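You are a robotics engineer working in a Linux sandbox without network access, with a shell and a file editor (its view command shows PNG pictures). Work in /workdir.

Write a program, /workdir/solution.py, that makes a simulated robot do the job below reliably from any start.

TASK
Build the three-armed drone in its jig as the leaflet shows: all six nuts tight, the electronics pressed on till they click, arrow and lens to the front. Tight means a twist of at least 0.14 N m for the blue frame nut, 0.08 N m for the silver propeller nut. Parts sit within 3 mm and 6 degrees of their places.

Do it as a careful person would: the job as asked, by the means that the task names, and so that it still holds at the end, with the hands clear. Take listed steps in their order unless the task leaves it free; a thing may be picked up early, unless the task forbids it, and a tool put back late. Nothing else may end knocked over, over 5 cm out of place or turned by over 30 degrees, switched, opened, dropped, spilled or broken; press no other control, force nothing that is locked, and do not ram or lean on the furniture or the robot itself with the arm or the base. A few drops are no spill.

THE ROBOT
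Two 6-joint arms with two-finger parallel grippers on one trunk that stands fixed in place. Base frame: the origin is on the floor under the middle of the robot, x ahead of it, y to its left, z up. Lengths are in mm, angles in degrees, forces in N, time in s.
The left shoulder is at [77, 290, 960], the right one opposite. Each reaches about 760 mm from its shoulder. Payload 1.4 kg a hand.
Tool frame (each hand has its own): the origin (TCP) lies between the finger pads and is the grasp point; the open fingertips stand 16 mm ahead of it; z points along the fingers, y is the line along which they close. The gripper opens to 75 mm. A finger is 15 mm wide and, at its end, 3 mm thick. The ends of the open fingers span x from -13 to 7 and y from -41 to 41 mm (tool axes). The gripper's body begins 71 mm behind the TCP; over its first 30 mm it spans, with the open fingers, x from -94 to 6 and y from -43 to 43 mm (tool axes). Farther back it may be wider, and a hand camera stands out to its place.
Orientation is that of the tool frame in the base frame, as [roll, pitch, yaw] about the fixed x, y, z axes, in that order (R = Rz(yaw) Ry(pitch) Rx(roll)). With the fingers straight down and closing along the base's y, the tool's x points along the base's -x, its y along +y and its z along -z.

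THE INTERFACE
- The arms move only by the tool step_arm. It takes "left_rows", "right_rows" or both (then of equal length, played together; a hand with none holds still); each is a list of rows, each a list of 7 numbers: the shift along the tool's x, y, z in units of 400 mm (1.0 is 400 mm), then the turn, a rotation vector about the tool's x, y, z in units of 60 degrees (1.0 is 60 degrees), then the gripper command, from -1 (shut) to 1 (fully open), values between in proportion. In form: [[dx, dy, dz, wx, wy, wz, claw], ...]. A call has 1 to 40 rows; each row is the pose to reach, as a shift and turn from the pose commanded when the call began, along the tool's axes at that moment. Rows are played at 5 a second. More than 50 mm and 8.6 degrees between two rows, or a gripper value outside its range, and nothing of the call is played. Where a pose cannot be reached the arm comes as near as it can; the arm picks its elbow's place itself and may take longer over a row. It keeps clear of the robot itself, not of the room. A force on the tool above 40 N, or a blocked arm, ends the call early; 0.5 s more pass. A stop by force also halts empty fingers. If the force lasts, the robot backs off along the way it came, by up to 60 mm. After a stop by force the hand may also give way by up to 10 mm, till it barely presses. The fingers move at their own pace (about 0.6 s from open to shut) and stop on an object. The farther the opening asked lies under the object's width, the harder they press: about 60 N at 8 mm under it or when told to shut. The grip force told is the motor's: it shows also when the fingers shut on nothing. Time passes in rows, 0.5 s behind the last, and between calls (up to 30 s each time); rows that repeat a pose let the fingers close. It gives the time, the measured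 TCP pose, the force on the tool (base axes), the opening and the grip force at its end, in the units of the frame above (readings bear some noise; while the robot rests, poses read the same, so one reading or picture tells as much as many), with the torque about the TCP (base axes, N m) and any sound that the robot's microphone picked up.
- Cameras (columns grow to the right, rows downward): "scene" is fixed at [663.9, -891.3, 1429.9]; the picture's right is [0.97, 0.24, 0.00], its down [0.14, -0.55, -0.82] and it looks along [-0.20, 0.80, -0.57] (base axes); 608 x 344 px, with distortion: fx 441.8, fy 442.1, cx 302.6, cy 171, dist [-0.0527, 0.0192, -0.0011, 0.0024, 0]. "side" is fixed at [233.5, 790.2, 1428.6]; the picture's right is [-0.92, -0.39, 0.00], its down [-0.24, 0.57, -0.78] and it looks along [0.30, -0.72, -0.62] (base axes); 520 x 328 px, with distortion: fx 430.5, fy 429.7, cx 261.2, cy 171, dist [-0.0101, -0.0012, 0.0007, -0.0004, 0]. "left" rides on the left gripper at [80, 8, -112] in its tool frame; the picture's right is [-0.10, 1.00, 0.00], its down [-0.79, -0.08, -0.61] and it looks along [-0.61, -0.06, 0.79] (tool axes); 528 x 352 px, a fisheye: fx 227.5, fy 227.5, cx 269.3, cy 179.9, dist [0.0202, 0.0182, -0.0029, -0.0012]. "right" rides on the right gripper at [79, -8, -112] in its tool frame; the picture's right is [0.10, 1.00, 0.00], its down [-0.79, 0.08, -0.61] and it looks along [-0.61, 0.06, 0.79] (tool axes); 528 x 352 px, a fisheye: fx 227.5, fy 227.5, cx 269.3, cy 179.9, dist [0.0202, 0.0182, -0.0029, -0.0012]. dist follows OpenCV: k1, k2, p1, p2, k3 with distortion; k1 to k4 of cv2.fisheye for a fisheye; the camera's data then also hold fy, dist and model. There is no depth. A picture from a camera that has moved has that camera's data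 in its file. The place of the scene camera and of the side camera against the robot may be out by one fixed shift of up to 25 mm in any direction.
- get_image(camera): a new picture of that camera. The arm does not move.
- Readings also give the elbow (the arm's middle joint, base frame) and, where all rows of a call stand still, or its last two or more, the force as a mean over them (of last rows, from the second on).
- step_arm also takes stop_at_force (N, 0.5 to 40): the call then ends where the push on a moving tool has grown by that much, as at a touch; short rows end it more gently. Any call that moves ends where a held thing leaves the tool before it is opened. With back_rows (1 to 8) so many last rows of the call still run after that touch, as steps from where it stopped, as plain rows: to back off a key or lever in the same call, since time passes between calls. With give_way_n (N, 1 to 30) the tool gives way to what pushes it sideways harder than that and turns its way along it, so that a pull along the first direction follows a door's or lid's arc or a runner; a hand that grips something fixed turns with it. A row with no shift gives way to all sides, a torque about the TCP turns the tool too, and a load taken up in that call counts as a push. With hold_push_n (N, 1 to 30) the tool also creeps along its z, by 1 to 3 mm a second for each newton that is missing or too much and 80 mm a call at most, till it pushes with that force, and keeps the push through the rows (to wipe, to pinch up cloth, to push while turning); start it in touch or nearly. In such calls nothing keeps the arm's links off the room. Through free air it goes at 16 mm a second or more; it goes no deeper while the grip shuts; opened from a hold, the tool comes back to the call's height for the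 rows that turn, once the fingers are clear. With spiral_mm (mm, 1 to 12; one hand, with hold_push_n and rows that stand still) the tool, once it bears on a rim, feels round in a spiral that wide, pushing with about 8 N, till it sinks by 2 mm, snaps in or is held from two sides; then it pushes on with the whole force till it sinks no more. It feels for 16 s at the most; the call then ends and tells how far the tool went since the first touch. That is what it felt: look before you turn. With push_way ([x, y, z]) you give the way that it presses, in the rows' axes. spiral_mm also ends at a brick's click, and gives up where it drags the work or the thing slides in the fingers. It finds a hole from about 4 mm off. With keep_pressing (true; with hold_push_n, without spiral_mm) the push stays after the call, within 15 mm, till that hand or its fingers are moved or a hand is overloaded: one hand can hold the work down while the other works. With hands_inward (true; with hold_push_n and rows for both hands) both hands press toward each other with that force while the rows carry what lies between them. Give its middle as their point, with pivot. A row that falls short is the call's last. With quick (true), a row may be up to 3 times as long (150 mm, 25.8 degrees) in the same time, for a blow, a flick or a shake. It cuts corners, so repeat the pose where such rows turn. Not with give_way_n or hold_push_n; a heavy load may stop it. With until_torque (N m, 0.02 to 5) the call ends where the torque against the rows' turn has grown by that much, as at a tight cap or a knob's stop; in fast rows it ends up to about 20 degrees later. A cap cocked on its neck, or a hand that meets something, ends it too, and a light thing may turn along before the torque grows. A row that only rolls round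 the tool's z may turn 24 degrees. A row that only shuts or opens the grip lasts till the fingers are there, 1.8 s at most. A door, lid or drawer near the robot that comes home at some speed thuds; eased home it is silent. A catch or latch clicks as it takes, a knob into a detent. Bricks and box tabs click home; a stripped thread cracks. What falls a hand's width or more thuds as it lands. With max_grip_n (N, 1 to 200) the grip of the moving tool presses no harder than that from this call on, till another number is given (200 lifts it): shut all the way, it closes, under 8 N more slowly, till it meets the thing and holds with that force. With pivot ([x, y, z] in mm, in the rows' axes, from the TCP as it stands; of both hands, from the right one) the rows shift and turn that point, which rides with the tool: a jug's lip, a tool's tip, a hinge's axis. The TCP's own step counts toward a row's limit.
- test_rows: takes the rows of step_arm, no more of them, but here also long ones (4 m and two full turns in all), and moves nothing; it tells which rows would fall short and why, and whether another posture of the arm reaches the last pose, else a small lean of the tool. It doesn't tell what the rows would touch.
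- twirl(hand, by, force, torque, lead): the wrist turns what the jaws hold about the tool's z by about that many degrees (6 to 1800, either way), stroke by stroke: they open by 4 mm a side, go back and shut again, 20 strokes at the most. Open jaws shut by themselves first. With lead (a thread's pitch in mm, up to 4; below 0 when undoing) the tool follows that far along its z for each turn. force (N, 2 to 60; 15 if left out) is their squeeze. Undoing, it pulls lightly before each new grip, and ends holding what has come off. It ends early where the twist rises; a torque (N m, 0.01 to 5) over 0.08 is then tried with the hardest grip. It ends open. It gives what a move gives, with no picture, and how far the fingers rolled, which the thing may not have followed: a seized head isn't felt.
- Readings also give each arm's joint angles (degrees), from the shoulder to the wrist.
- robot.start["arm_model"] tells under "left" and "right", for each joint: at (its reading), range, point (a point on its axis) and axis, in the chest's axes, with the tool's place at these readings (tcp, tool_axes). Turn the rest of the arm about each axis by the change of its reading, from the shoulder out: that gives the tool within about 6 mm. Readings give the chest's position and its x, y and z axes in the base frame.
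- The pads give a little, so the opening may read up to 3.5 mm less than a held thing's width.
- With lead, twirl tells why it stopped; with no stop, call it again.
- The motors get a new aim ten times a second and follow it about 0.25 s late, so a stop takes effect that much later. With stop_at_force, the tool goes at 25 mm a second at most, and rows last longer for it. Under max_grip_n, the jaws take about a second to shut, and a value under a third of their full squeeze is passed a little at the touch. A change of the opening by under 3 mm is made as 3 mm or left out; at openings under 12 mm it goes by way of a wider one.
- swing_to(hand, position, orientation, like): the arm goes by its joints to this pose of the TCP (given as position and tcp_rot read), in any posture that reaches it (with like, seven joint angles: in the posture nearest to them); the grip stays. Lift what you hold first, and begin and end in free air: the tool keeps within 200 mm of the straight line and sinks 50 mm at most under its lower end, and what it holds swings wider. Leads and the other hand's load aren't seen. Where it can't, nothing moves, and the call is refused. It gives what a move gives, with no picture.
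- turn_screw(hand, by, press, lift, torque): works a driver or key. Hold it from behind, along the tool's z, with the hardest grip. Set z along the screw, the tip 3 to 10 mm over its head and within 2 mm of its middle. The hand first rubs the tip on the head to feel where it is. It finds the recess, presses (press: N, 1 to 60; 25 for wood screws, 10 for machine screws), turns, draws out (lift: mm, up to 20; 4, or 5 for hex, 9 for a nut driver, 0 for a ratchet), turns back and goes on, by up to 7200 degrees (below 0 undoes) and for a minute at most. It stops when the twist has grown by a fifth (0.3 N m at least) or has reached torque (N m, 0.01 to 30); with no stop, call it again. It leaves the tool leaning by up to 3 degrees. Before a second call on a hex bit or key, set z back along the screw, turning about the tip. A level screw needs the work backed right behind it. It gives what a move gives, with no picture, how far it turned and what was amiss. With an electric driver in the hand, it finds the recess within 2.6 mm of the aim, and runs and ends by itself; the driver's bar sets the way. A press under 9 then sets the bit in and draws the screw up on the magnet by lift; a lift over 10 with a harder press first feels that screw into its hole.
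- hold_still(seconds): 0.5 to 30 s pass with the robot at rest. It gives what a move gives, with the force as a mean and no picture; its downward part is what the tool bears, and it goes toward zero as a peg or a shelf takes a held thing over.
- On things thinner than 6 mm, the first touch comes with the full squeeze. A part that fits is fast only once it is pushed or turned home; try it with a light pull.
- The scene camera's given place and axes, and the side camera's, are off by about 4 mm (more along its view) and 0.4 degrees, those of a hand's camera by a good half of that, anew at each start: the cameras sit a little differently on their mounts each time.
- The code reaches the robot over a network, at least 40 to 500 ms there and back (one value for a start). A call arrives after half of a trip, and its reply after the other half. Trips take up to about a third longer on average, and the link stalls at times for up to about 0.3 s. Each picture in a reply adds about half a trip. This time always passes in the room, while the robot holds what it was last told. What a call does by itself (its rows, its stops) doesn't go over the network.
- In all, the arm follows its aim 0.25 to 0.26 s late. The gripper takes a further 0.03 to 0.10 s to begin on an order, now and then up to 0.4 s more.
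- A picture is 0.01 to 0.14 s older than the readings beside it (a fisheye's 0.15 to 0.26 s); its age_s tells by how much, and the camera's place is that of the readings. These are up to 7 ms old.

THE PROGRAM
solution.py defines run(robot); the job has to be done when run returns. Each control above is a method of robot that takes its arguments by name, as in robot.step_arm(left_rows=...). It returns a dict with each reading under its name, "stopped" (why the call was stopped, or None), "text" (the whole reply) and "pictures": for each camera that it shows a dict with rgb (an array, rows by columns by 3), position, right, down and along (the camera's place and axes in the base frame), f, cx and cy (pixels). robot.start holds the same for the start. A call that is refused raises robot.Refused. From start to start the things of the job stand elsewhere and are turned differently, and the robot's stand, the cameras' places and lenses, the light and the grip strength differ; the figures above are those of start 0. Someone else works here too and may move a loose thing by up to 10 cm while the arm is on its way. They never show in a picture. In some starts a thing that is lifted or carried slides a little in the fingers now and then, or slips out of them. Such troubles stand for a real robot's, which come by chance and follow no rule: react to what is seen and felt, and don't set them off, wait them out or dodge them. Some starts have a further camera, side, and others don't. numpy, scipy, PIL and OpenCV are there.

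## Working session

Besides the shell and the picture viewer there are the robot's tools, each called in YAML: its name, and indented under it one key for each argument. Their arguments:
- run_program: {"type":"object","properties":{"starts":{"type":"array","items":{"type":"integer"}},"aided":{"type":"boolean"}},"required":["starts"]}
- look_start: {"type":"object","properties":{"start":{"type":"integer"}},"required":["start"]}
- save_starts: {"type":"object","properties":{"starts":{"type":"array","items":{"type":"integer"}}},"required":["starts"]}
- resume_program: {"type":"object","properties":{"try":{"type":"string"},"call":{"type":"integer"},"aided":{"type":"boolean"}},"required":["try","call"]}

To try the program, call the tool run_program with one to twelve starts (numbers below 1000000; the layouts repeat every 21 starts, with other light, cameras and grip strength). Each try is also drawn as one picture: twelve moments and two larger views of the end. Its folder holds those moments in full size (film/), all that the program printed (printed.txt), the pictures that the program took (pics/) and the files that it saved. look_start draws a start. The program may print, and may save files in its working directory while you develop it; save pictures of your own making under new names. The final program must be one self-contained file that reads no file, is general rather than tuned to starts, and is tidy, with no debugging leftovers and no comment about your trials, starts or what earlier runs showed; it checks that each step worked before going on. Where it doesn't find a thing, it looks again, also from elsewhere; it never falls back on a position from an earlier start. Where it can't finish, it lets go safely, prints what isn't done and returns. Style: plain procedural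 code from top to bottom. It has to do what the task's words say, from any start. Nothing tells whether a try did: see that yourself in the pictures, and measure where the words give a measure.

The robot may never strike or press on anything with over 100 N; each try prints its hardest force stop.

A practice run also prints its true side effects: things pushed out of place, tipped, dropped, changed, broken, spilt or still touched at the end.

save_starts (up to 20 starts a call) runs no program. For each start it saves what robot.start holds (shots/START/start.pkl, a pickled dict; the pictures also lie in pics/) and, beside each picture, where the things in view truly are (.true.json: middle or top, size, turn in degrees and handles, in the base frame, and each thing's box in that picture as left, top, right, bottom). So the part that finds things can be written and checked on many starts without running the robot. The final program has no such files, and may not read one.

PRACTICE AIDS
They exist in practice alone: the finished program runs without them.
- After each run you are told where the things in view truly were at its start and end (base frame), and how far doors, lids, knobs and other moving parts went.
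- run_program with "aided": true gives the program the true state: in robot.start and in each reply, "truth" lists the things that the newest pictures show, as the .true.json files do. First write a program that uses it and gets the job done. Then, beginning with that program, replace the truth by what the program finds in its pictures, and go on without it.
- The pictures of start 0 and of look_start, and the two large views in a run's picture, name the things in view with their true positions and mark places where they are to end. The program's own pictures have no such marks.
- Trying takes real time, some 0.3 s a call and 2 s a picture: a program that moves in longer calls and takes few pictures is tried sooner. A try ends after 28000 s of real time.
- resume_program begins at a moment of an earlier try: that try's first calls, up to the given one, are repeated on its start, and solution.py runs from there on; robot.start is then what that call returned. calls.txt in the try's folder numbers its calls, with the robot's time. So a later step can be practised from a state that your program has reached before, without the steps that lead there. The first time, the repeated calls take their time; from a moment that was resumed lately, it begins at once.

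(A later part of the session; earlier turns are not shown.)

```bash
cd /workdir && cat runs/033_start0/log.txt | cut -c1-200 | sed -n 221,520p
```

```text
HEARD 669 1223.0 ['heard: snap']
  press 17 [-3.27 -1.79 -4.24 -0.4   0.88  0.9 ] [-1.4 -0.3 15.8]
  unloaded [-0.61 -0.51 -1.31 -0.02  0.11  0.7 ] [-0.9 -0.8  2.5]
    sight [0.72 0.73] [1648. 1438.] [-0.56 -0.18 -1.23 -0.04  0.01  0.14] [-0.23 -0.46 -0.16  0.18  0.02  0.03]
    drone [ 0.57 -0.14  0.25  0.16  0.15  0.19]
CHECK antenna 0.63 [-0.56 -0.15 -0.58  0.19  1.24  0.  ]
DUMP seat12 676 t 1232.0
PLAN GPS right -3.06 True (0, 0, 49, 7.5)
    sight [0.6] [460.] [ 0.43  0.4   1.17  0.27 -0.26 -0.02]
take GPS right (0, 0, 49, 7.5) 0.83 [-1.07 -1.09  1.11 -0.46  0.45  0.88] [685.71 -41.04 743.06]
   TRUTH silver propeller nut [201.93  71.84   8.  ] [16.0, 16.0, 19.0] 159.87 {'tilt': 0, 'foot_top_z': [742.0, 761.0]}
  miss [-1.95 -1.99 -1.09] 0.61 None 6.12
  miss [-2.37 -2.    6.14] 0.48 -0.13 6.09
  miss [ 1.95  0.85 -2.52] 0.63 -0.13 6.07
  miss [-0.56  0.08  2.29] 0.51 -0.13 6.03
  miss [0.61 0.56 0.35] 0.55 -0.13 6.0
  width 24.4 [-0.76  0.37  0.31  0.46  0.34  0.92]
    held [-0.07 -0.13 -0.34  0.09  1.08  0.  ] 0.68
DUMP held12 692 t 1260.0
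  watch [606.51 137.77 921.02] [ 2.81  4.85  2.99 -0.23  0.18  0.28]
    sight [0.6  0.76] [1878. 1413.] [-0.29  0.08 -0.55 -0.03 -0.48  0.19] [ 0.11  0.73  0.65 -0.14  0.02 -0.11]
    depth 0.54 42.0 5.19
    held [-2.78  0.17  4.45 -0.09 -0.42  0.07] 0.57
    drone [ 0.29 -0.18  0.03  0.12  0.17  0.16]
  misfit 697 [ -3.94  -1.04 -11.68   0.46   1.28   0.  ] F [0.2 0.  1.2] lag [-1.27  0.63  1.75] at [ 42.63 -18.06  78.52]
    sight [0.63 0.76] [1960. 1416.] [-0.53 -0.02 -0.49  0.04 -0.35  0.19] [ 0.09  0.62  0.44 -0.13  0.03 -0.09]
    depth 0.46 42.0 -0.12
    held [ 0.05  0.03 -0.15 -0.03  0.18  0.05] 0.47
    drone [ 0.27 -0.24  0.07  0.13  0.2   0.18]
  misfit 700 [ -0.88   0.81 -13.79  -0.24  -0.21   0.  ] F [-0.7  0.3  0.4] lag [ 0.12 -0.25  2.36] at [ 39.65 -19.88  80.82]
    sight [0.62 0.77] [1886. 1397.] [ 0.11 -0.81  0.06 -0.05 -0.32 -0.02] [-0.06  0.56  0.24 -0.11  0.04 -0.09]
    depth 0.49 38.0 0.06
    held [ 0.03  0.07  0.09 -0.07 -0.07  0.05] 0.55
    drone [ 0.23 -0.27  0.01  0.14  0.2   0.2 ]
  misfit 703 [ 0.18 -0.1  -8.3  -0.08 -0.12 -0.  ] F [-0.7 -0.2  1.8] lag [-0.95  0.71  5.57] at [ 38.54 -19.07  75.15]
    sight [0.61 0.77] [1881. 1408.] [-0.29 -0.08 -0.04  0.08 -0.32  0.14] [-0.15  0.17  0.3  -0.04  0.02 -0.06]
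    depth 0.56 38.0 -0.12
    held [ 0.07 -0.03 -0.08 -0.04 -0.08  0.03] 0.56
    drone [ 0.21 -0.32  0.01  0.16  0.25  0.18]
  misfit 706 [-0.17  0.03 -8.91 -0.12  0.17  0.  ] F [-2.6 -0.4  2.6] lag [-0.22 -0.11  6.19] at [ 38.94 -19.3   75.69]
    sight [0.62 0.78] [1904. 1408.] [-0.45  0.13 -0.13  0.04 -0.22  0.16] [-0.16  0.11  0.28 -0.03  0.01 -0.05]
    depth 0.48 41.0 0.29
    held [-0.13  0.04  0.26 -0.03 -0.1   0.03] 0.57
    drone [ 0.25 -0.32 -0.    0.17  0.24  0.22]
  misfit 709 [-0.47 -0.38 -8.94 -0.18  0.11  0.  ] F [-1.4 -1.5  3.2] lag [ 0.16 -0.03  6.38] at [ 39.27 -18.88  75.68]
  press 5 [-3.46 -0.51 -7.83 -0.27  1.09  1.08] [0.9 1.5 3.6]
  press 8 [-3.66 -1.51 -8.83 -0.75  1.16  1.35] [1.5 1.6 6. ]
  press 11 [ -4.75  -1.3  -10.23  -0.83   1.35   1.38] [0.6 0.7 9.8]
  press 14 [ -5.64  -2.11 -11.43  -0.78   1.56   1.36] [-0.5  0.5 12. ]
HEARD 714 1296.9 ['stops so far: 1', 'stopped in row 4 (right hand): the arm was blocked; the commanded pose is now the measured one']
HEARD 715 1297.8 ['stops so far: 1']
  press 17 [-1.13  0.57 -5.71 -0.14  0.    0.84] [-0.6 -0.3  0.2]
HEARD 716 1298.7 ['stops so far: 1']
  unloaded [-2.66 -0.8  -6.71 -0.17  0.88  0.16] [1.2 0.2 1.1]
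    sight [0.6  0.77] [2032. 1362.] [ 0.11  0.15  0.4   0.1  -0.33  0.13] [-0.06  0.12 -0.08 -0.05 -0.05  0.05]
    depth 0.51 39.0 0.1
    held [ 0.    0.03  0.31 -0.16 -1.25  0.09] 0.54
    drone [-0.26 -0.53  0.01  0.14 -0.   -0.17]
  misfit 718 [ 0.8  -0.05 -2.18 -0.3   0.34  0.  ] F [1.2 0.2 1.1] lag [5.55 4.2  6.6 ] at [ 37.04 -19.57  69.12]
HEARD 719 1301.3 ['stops so far: 1']
HEARD 720 1303.2 ['stops so far: 1']
    sight [0.73 0.76] [1697. 1442.] [ 0.38 -1.78 -1.8  -0.14  0.02 -0.13] [-0.48  0.25  0.14 -0.05 -0.12  0.05]
    drone [-0.43 -0.35  0.07  0.08  0.11 -0.12]
CHECK GPS 0.73 [ 0.29 -0.06 -1.38 -0.62 -0.05  0.  ]
TOP PRESS left
HEARD 723 1308.5 ['stops so far: 1']
HEARD 724 1311.2 ['stops so far: 1']
HEARD 725 1314.0 ['stops so far: 1']
    sight [0.76] [1684.] [-0.36  0.03 -1.89  0.11 -0.3  -0.04]
HEARD 727 1318.0 ['stops so far: 1']
HEARD 728 1319.5 ['stops so far: 1']
  press 5 [-0.19  4.51 -2.43  0.39  1.17  0.05] [-0.3 -1.1  4.2]
HEARD 729 1320.8 ['stops so far: 1']
  press 8 [-0.99  4.21 -3.34  0.22  1.04  0.  ] [ 1.7 -1.6  7.7]
HEARD 730 1322.2 ['stops so far: 1']
  press 11 [-1.39  5.12 -4.34  0.24  1.25  0.05] [-0.4 -0.2  9.4]
HEARD 731 1323.5 ['stops so far: 1']
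  press 14 [-1.68  5.52 -5.33  0.52  1.55  0.  ] [ 1.2 -0.3 13. ]
HEARD 732 1324.9 ['heard: snap', 'stops so far: 1']
  press 17 [-2.78  6.03 -7.31  0.57  1.64  0.01] [ 1.5 -1.8 14.2]
HEARD 733 1326.9 ['stops so far: 1']
  unloaded [ 0.3   4.   -2.99 -0.01  1.17  0.16] [0.  0.3 0. ]
HEARD 734 1329.2 ['stops so far: 1']
    sight [0.79 0.75] [1329.  493.] [-1.7  -1.89 -1.03 -0.09 -0.28 -0.39] [ 0.38  0.52  0.71  1.19 -0.4  -0.25]
    drone [-0.08 -0.01  0.07 -0.23  0.06 -0.32]
CHECK GPS 0.86 [ 0.64 -0.57 -0.78  0.25 -0.27 -0.  ]
DUMP seat13 736 t 1329.2
PLAN propeller right -7.9 False (0, 0, 20, 4)
HEARD 737 1348.2 ['stops so far: 1']
HEARD 738 1352.1 ['stops so far: 1']
    sight [0.37] [45.] [ 0.33  0.07  0.48  0.61 -0.06 -0.42]
take propeller right (0, 0, 20, 4) 0.95 [-0.19 -0.79 -0.18  0.38  0.4   0.47] [ 608.16 -315.58  741.85]
   TRUTH orange propeller [ 131.02 -339.01    3.  ] [101.0, 14.0, 8.0] -2.13 {'tilt': 0, 'foot_top_z': [742.0, 750.0]}
HEARD 740 1355.0 ['stops so far: 1']
  miss [-1.51 -1.33 -2.86] 0.91 None 1.27
HEARD 742 1358.3 ['stops so far: 1']
  miss [2.09 0.25 1.25] 0.87 0.99 1.25
HEARD 744 1361.8 ['stops so far: 1']
  miss [-1.13  0.57  1.24] 0.89 1.1 1.24
HEARD 746 1363.0 ['stops so far: 1']
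  width 12.5 [ 0.67  0.55 -1.55 -0.37  0.04  0.28]
HEARD 747 1364.8 ['stops so far: 1']
    held [-0.95 -0.07 -0.67 -0.1  -0.48 -0.05] 0.87
HEARD 749 1372.9 ['stops so far: 1']
HEARD 750 1375.7 ['stops so far: 1']
  put down [ 0.44 -0.94  2.73 -0.13 -0.08 -0.05] [-2.1 -2.1  3.3]
HEARD 751 1377.2 ['stops so far: 1']
HEARD 752 1379.2 ['stops so far: 1']
HEARD 753 1384.6 ['stops so far: 1']
HEARD 754 1388.6 ['stops so far: 1']
    sight [0.78] [1125.] [ 0.87 -0.58 -0.44 -0.15 -0.44 -0.12]
  found propeller 0.67 0.96 [398.06 115.65 742.25] 60.16 0.64
PLAN propeller left -3.66 True (0, 0, 0, 2.5)
HEARD 756 1394.7 ['stops so far: 1']
    sight [0.74] [1806.] [-0.22 -0.89 -1.05  0.18  0.06 -0.2 ]
take propeller left (0, 0, 0, 2.5) 0.9 [ 0.12 -0.03  0.14  0.12 -0.   -0.1 ] [398.18 115.62 742.39]
   TRUTH orange propeller [-79.02  91.46   3.  ] [101.0, 14.0, 8.0] 59.87 {'tilt': 0, 'foot_top_z': [742.0, 750.0]}
HEARD 758 1397.8 ['stops so far: 1']
  miss [-3.08 -3.41 -4.27] 0.85 None 4.02
HEARD 760 1401.1 ['stops so far: 1']
  miss [-2.85 -1.74  3.96] 0.83 -0.16 4.01
HEARD 762 1403.8 ['stops so far: 1']
  miss [-0.89 -1.28 -2.14] 0.85 -0.16 3.97
HEARD 764 1406.5 ['stops so far: 1']
  miss [-0.18  0.68  0.25] 0.88 -0.16 3.98
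HEARD 766 1407.8 ['stops so far: 1']
  width 12.5 [-0.5   0.49 -0.26 -0.2  -0.21  0.38]
HEARD 767 1409.5 ['stops so far: 1']
    held [-0.42 -0.18 -0.29  0.02 -0.35  0.3 ] 0.8
DUMP held13 768 t 1409.5
HEARD 769 1412.4 ['stops so far: 1']
HEARD 770 1418.5 ['stops so far: 1']
  watch [339.12 167.4  891.26] [ 59.56 -53.92   3.46  -4.31  -2.86 -13.74]
HEARD 771 1421.2 ['stops so far: 1']
    sight [0.7  0.76] [ 956. 1063.] [-1.32  3.66  1.53  0.13  0.03  0.05] [ 4.   -5.86 -2.26 -1.3  -0.51 -1.47]
    depth 0.68 109.0 0.03
    held [-0.07  0.03 -0.02 -0.09  0.26  0.47] 0.8
    drone [-0.1  -0.08  0.05 -0.36 -0.16 -0.47]
  misfit 773 [ 30.2  -40.75 -36.1   -2.94  -6.69   6.02] F [-7.8 13.1  1.3] lag [-26.78  35.28  13.05] at [-26.17 166.68  90.48]
HEARD 774 1425.7 ['stops so far: 1']
    sight [0.77 0.72] [1085. 1428.] [-1.53  3.65  0.7   0.44 -0.06 -0.13] [ 4.13 -5.63 -2.16 -1.14 -0.25 -1.18]
    depth 0.79 108.0 -0.33
    held [ 0.19  0.17 -0.25 -0.21  0.33 -0.14] 0.76
    drone [-0.26 -0.08  0.08 -0.24 -0.2  -0.33]
  misfit 776 [ 15.25 -17.7  -22.42  -0.9   -4.2    4.98] F [-10.2  17.7   2.4] lag [-45.62  48.8    7.27] at [-11.77 143.54  77.01]
HEARD 777 1429.9 ['stops so far: 1']
    sight [0.77 0.73] [ 987. 1511.] [-1.51  3.09  0.45  0.35 -0.13 -0.17] [ 3.26 -4.84 -1.59 -0.94 -0.3  -0.98]
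    depth 0.81 100.0 0.19
    held [-0.07 -0.18  0.16 -0.13 -0.3  -0.24] 0.74
    drone [-0.49 -0.04  0.11 -0.19 -0.23 -0.3 ]
  misfit 779 [  7.14 -14.05 -21.28  -2.2   -2.56   2.2 ] F [-11.   19.8   3.3] lag [-51.29  53.57   2.9 ] at [ -3.9  139.83  76.02]
HEARD 780 1434.2 ['stops so far: 1']
    sight [0.76 0.72] [1022. 1612.] [-1.1   2.33  0.16  0.45 -0.2  -0.24] [ 2.68 -3.74 -1.6  -0.82 -0.19 -0.87]
    depth 0.76 107.0 0.89
    held [-0.49 -0.08  0.71 -0.07 -0.43  0.03] 0.7
    drone [-0.58 -0.1   0.1  -0.13 -0.11 -0.3 ]
  misfit 782 [  3.61  -9.1  -16.4   -1.88  -1.5    1.4 ] F [-10.2  20.6   6.3] lag [-52.57  53.96   4.84] at [ -0.38 134.79  71.23]
HEARD 783 1438.7 ['stops so far: 1']
    sight [0.74 0.74] [1048. 1634.] [-1.    2.19  0.27  0.43 -0.24 -0.18] [ 2.4  -3.07 -1.13 -0.5  -0.09 -0.65]
    depth 0.7 103.0 -0.11
    held [ 0.02 -0.07 -0.16 -0.17 -0.06 -0.05] 0.69
    drone [-0.55 -0.28  0.1  -0.12 -0.15 -0.28]
  misfit 785 [  1.74  -8.21 -15.97  -2.69  -2.03   0.83] F [-9.4 21.4  6. ] lag [-54.28  58.27   4.08] at [  1.39 133.75  70.84]
HEARD 786 1442.0 ['stops so far: 1']
    sight [0.75 0.74] [1050. 1665.] [-0.76  1.53  0.84  0.31 -0.22 -0.03] [ 1.85 -2.25 -1.07 -0.38 -0.18 -0.49]
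    depth 0.7 102.0 0.39
    held [-0.2  -0.01  0.31 -0.11 -0.23  0.09] 0.73
    drone [-0.54 -0.5   0.08 -0.16 -0.05 -0.08]
  misfit 788 [  1.89  -8.41 -12.79  -2.88  -2.01   0.8 ] F [-11.3  23.6  12.8] lag [-54.87  58.88  17.93] at [  1.05 133.83  67.49]
HEARD 789 1446.5 ['stops so far: 1']
    sight [0.76 0.72] [1038. 1702.] [-0.51  1.14  0.26  0.35 -0.3  -0.07] [ 1.53 -1.81 -0.65 -0.24 -0.07 -0.37]
    depth 0.71 109.0 0.19
    held [-0.05  0.02  0.18 -0.1  -0.01 -0.17] 0.72
    drone [-0.41 -0.52  0.07 -0.22 -0.08 -0.11]
  misfit 791 [  0.51  -8.61 -15.05  -4.14  -2.1    0.13] F [-14.5  23.5   5.9] lag [-55.27  63.86   3.1 ] at [  2.64 134.02  69.57]
HEARD 792 1449.7 ['stops so far: 1']
    sight [0.75 0.74] [1045. 1700.] [-0.49  1.16  0.53  0.21 -0.25 -0.09] [ 1.38 -1.28 -0.58 -0.19 -0.03 -0.33]
    depth 0.74 102.0 -0.23
    held [ 0.16 -0.05 -0.18 -0.17  0.18  0.05] 0.7
    drone [-0.44 -0.44  0.06 -0.18 -0.03 -0.11]
  misfit 794 [  1.01  -8.47 -13.82  -3.82  -2.42   0.25] F [-12.8  23.6  11.7] lag [-55.74  63.99  19.06] at [  2.14 133.94  68.47]
HEARD 795 1454.2 ['stops so far: 1']
    sight [0.78 0.74] [1035. 1713.] [-0.32  0.95  0.08  0.3  -0.14 -0.08] [ 1.55 -1.27 -0.4  -0.11 -0.01 -0.3 ]
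    depth 0.68 109.0 -0.39
    held [ 0.19  0.24 -0.32 -0.24  0.11  0.01] 0.74
    drone [-0.32 -0.57  0.04 -0.16 -0.13 -0.04]
  misfit 797 [ -2.3   -8.35 -17.07  -4.72  -2.5    0.32] F [-11.2  24.7   6.2] lag [-53.07  68.56   4.86] at [  5.54 133.64  71.79]
HEARD 798 1458.3 ['stops so far: 1']
    sight [0.78 0.73] [1032. 1745.] [-0.29  0.9   0.18  0.41 -0.2  -0.02] [ 1.07 -1.18 -0.3  -0.09  0.09 -0.22]
    depth 0.66 107.0 -0.22
    held [ 0.12  0.03 -0.18 -0.19  0.14  0.02] 0.73
    drone [-0.31 -0.58  0.06 -0.13 -0.07 -0.04]
  misfit 800 [ -2.12  -8.21 -17.26  -5.29  -2.65   0.18] F [-10.2  24.8   8.6] lag [-52.13  72.68   4.79] at [  5.42 133.49  72.1 ]
HEARD 801 1462.5 ['stops so far: 1']
    sight [0.76 0.72] [ 999. 1781.] [-0.09  0.78  0.31  0.34 -0.15  0.05] [ 1.05 -0.86 -0.48 -0.07  0.03 -0.16]
    depth 0.63 111.0 0.2
    held [ 0.   -0.04  0.23 -0.22  0.09  0.08] 0.73
    drone [-0.18 -0.62  0.06 -0.11 -0.07  0.  ]
  misfit 803 [ -1.99  -8.27 -17.3   -5.93  -2.8   -0.34] F [-11.4  25.7   8.4] lag [-51.46  76.52   4.83] at [  5.41 133.48  72.18]
HEARD 804 1465.6 ['stops so far: 1']
HEARD 805 1471.2 ['stops so far: 1']
  watch [299.18  44.9  835.17] [-0.81  1.29 -1.41 -0.01  0.19  0.51]
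HEARD 806 1474.0 ['stops so far: 1']
    sight [0.77 0.63] [1049.  463.] [ 1.35 -4.35 -0.46 -0.77 -0.24  0.4 ] [-1.79  2.63 -0.82  0.94  0.42  1.77]
    depth 0.76 114.0 -0.34
    held [ 0.23  0.13 -0.23 -0.13 -0.18  0.07] 0.84
    drone [-0.06 -0.49  0.09 -0.18  0.23  0.08]
  misfit 808 [ -3.17  -0.16 -25.95   0.55   0.3   -0.72] F [-0.5  0.4  1.2] lag [2.53 5.17 5.66] at [  7.01 125.57  80.8 ]
HEARD 809 1477.7 ['stops so far: 1']
    sight [0.77 0.72] [1067.  464.] [ 0.96 -3.44 -0.47 -0.68 -0.09  0.21] [-2.32  2.01 -0.86  0.99  0.18  1.16]
    depth 0.77 113.0 -0.33
    held [ 0.17  0.08 -0.28 -0.01 -0.31 -0.1 ] 0.83
    drone [-0.05 -0.57  0.1  -0.12  0.36  0.1 ]
  misfit 811 [ -1.41   0.53 -24.84  -0.04   0.31   0.06] F [0.4 0.  0.3] lag [4.19 4.87 7.41] at [  5.35 124.75  79.75]
HEARD 812 1481.3 ['stops so far: 1']
    sight [0.76 0.74] [1076.  462.] [ 0.77 -2.82 -0.1  -0.29 -0.04  0.22] [-1.87  1.61 -0.86  0.79  0.11  0.8 ]
    depth 0.78 113.0 0.59
    held [-0.4  -0.04  0.41 -0.07  0.06  0.03] 0.81
    drone [-0.08 -0.69  0.08 -0.26  0.34  0.07]
  misfit 814 [  0.31   0.63 -21.42  -0.36  -0.15   0.14] F [-0.7  0.3  1. ] lag [3.12 4.3  5.07] at [  3.47 124.7   75.99]
HEARD 815 1485.4 ['stops so far: 1']
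    sight [0.75 0.75] [1095.  457.] [ 0.23 -3.18 -0.37 -0.32 -0.06  0.14] [-1.57  1.25 -0.52  0.55  0.05  0.68]
    depth 0.78 115.0 -0.45
    held [ 0.15 -0.02 -0.44 -0.13  0.19  0.06] 0.79
    drone [-0.11 -0.68  0.08 -0.2   0.3   0.08]
  misfit 817 [  0.03   0.93 -14.28   0.21  -0.19   0.08] F [0.  0.8 0.8] lag [3.54 4.94 6.15] at [  3.7  124.37  68.98]
HEARD 818 1488.2 ['stops so far: 1']
    sight [0.76 0.71] [1130.  433.] [ 0.2  -2.69  0.18 -0.1  -0.    0.01] [-1.39  0.87 -0.34  0.53 -0.    0.51]
    depth 0.75 114.0 0.4
    held [-0.25 -0.09  0.29 -0.12  0.17  0.  ] 0.81
    drone [-0.11 -0.72  0.07 -0.19  0.26 -0.01]
  misfit 820 [-0.35  0.84 -2.27  0.23 -0.47  0.19] F [-1.3  0.2  4.2] lag [ 3.66  4.27 11.45] at [  3.97 124.42  57.01]
HEARD 821 1490.6 ['stops so far: 1']
HEARD 822 1492.5 ['stops so far: 1']
    sight [0.78 0.71] [1059.  437.] [-0.19 -3.07 -0.85 -0.16  0.12 -0.05] [-1.26  0.54 -0.23  0.32 -0.08  0.43]
    drone [ 0.06 -0.34  0.09 -0.21  0.33  0.06]
CHECK propeller 0.83 [-0.23 -0.19 -1.96 -0.71 -0.79  0.31]
   TRUTH orange propeller [  3.05 125.28  61.  ] [101.0, 14.0, 8.0] 71.87 {'tilt': 0, 'foot_top_z': [800.0, 808.0]}
DUMP seat14 824 t 1492.5
PLAN propeller right -4.18 True (0, 0, 0, 2.5)
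HEARD 825 1498.0 ['stops so far: 1']
HEARD 826 1505.1 ['stops so far: 1']
    sight [0.5] [209.] [ 0.41  0.66  1.51  2.06 -0.43 -0.38]
take propeller right (0, 0, 0, 2.5) 0.97 [-2.76 -5.1  -0.61  1.08  1.53 -0.57] [ 487.02 -367.63  741.51]
   TRUTH orange propeller [  11.91 -386.74    1.  ] [101.0, 14.0, 8.0] -12.13 {'tilt': 0, 'foot_top_z': [740.0, 748.0]}
HEARD 828 1508.0 ['stops so far: 1']
  miss [-0.97 -1.97 -0.8 ] 0.93 None 4.04
HEARD 830 1511.2 ['stops so far: 1']
  miss [1.87 1.62 3.96] 0.9 1.99 3.97
HEARD 832 1513.9 ['stops so far: 1']
  miss [-0.61  1.87  0.08] 0.93 1.99 4.0
HEARD 834 1515.2 ['stops so far: 1']
  width 11.9 [ 0.96  1.72 -0.03 -0.63 -0.3  -0.15]
HEARD 835 1516.8 ['stops so far: 1']
    slid [ 2.14  0.08  1.07 -0.02 -0.25 -0.  ] 0.15
    held [ 2.14  0.08  1.07 -0.02 -0.25 -0.  ] 0.15
DUMP held14 836 t 1516.8
HEARD 837 1522.1 ['stops so far: 1']
HEARD 838 1527.1 ['stops so far: 1']
  watch [243.32  12.74 870.34] [ 4.06  7.04  5.77 -0.14  0.54  0.14]
HEARD 839 1529.9 ['stops so far: 1']
    sight [0.61 0.8 ] [1142.  558.] [-2.13  2.12  2.32  0.95  0.33  0.1 ] [ 0.12  0.33 -0.22  0.64  0.08  0.19]
    depth 0.05 103.0 1.54
    held [-0.02 -0.22  0.08 -0.03 -0.47 -0.02] 0.19
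    drone [ 0.07 -0.44 -0.02  0.11  0.22  0.37]
  misfit 841 [  3.33  -4.65 -26.59  -1.62  -0.25   0.63] F [-0.9  0.6 -0.8] lag [-0.2   1.82  3.97] at [  -1.11 -121.91   81.47]
HEARD 842 1533.7 ['stops so far: 1']
    sight [0.62 0.82] [1071.  544.] [-1.6   1.83  1.75  0.72  0.39 -0.06] [ 0.2   0.09 -0.32  0.46  0.07  0.18]
    depth 0.04 101.0 1.17
    held [ 0.05  0.09  0.03 -0.01  0.   -0.  ] 0.14
    drone [-0.04 -0.42  0.03 -0.03  0.19  0.28]
  misfit 844 [ -0.03   0.48 -23.48  -0.14  -0.42   0.16] F [-0.4  0.  -0.6] lag [-0.18  1.26  4.4 ] at [   1.96 -126.96   78.72]
HEARD 845 1537.9 ['stops so far: 1']
    sight [0.63 0.81] [1097.  550.] [-1.37  1.31  1.64  0.35  0.26 -0.  ] [ 0.1   0.19 -0.21  0.37  0.07  0.08]
    depth 0.04 98.0 1.27
    held [-0.03 -0.02 -0.02  0.01  0.03 -0.07] 0.18
    drone [ 0.02 -0.45  0.01  0.07  0.22  0.34]
  misfit 847 [  3.03  -0.76 -21.22   0.53   0.    -0.14] F [-0.6  2.1  6.4] lag [-2.63  2.08 10.56] at [  -0.67 -125.83   76.14]
HEARD 848 1542.0 ['stops so far: 1']
    sight [0.66 0.82] [1051.  544.] [-0.92  1.17  1.02  0.29  0.12 -0.04] [ 0.14  0.01 -0.24  0.3   0.01  0.1 ]
    depth 0.03 100.0 1.54
    held [ 0.07 -0.06  0.05  0.01  0.06  0.  ] 0.18
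    drone [-0.13 -0.46  0.05 -0.05  0.15  0.34]
  misfit 850 [ -2.3    0.98 -20.85   0.37   0.13  -0.17] F [-0.5  1.1  4.6] lag [-0.33  1.17 11.25] at [   4.32 -127.47   76.17]
HEARD 851 1546.2 ['stops so far: 1']
    sight [0.65 0.8 ] [1082.  539.] [-0.75  1.12  0.67  0.13  0.16  0.03] [ 0.09  0.13 -0.24  0.23 -0.02  0.1 ]
    depth 0.04 98.0 1.56
    held [-0.06 -0.01 -0.05  0.01  0.03 -0.08] 0.21
    drone [-0.06 -0.65  0.04 -0.01  0.23  0.43]
  misfit 853 [  0.74   0.16 -20.87   0.5    0.61   0.13] F [1.  0.4 5.2] lag [-1.57  1.16 11.37] at [   1.83 -126.86   76.03]
HEARD 854 1550.4 ['stops so far: 1']
    sight [0.67 0.77] [1033.  548.] [-0.26  1.    0.44  0.04  0.07 -0.16] [ 0.14 -0.07 -0.21  0.14 -0.01  0.1 ]
    depth 0.01 93.0 0.1
    held [-0.07  0.51 -0.03 -0.04 -0.34  0.03] 0.14
    drone [-0.01 -0.51  0.06 -0.1   0.11  0.45]
  misfit 856 [ -0.69   1.66 -12.56   0.61  -0.11   0.32] F [-0.7  0.  -1.2] lag [-0.41  0.25  3.45] at [   3.32 -128.16   67.89]
HEARD 857 1553.8 ['stops so far: 1']
    sight [0.67 0.77] [995. 527.] [-0.33  0.5   0.47 -0.08 -0.04 -0.12] [ 0.05  0.01 -0.12  0.1  -0.02  0.09]
    slid [  0.35  -3.47  -0.7    5.59   7.7  -12.09] 0.21
    depth 0.13 89.0 3.01
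```

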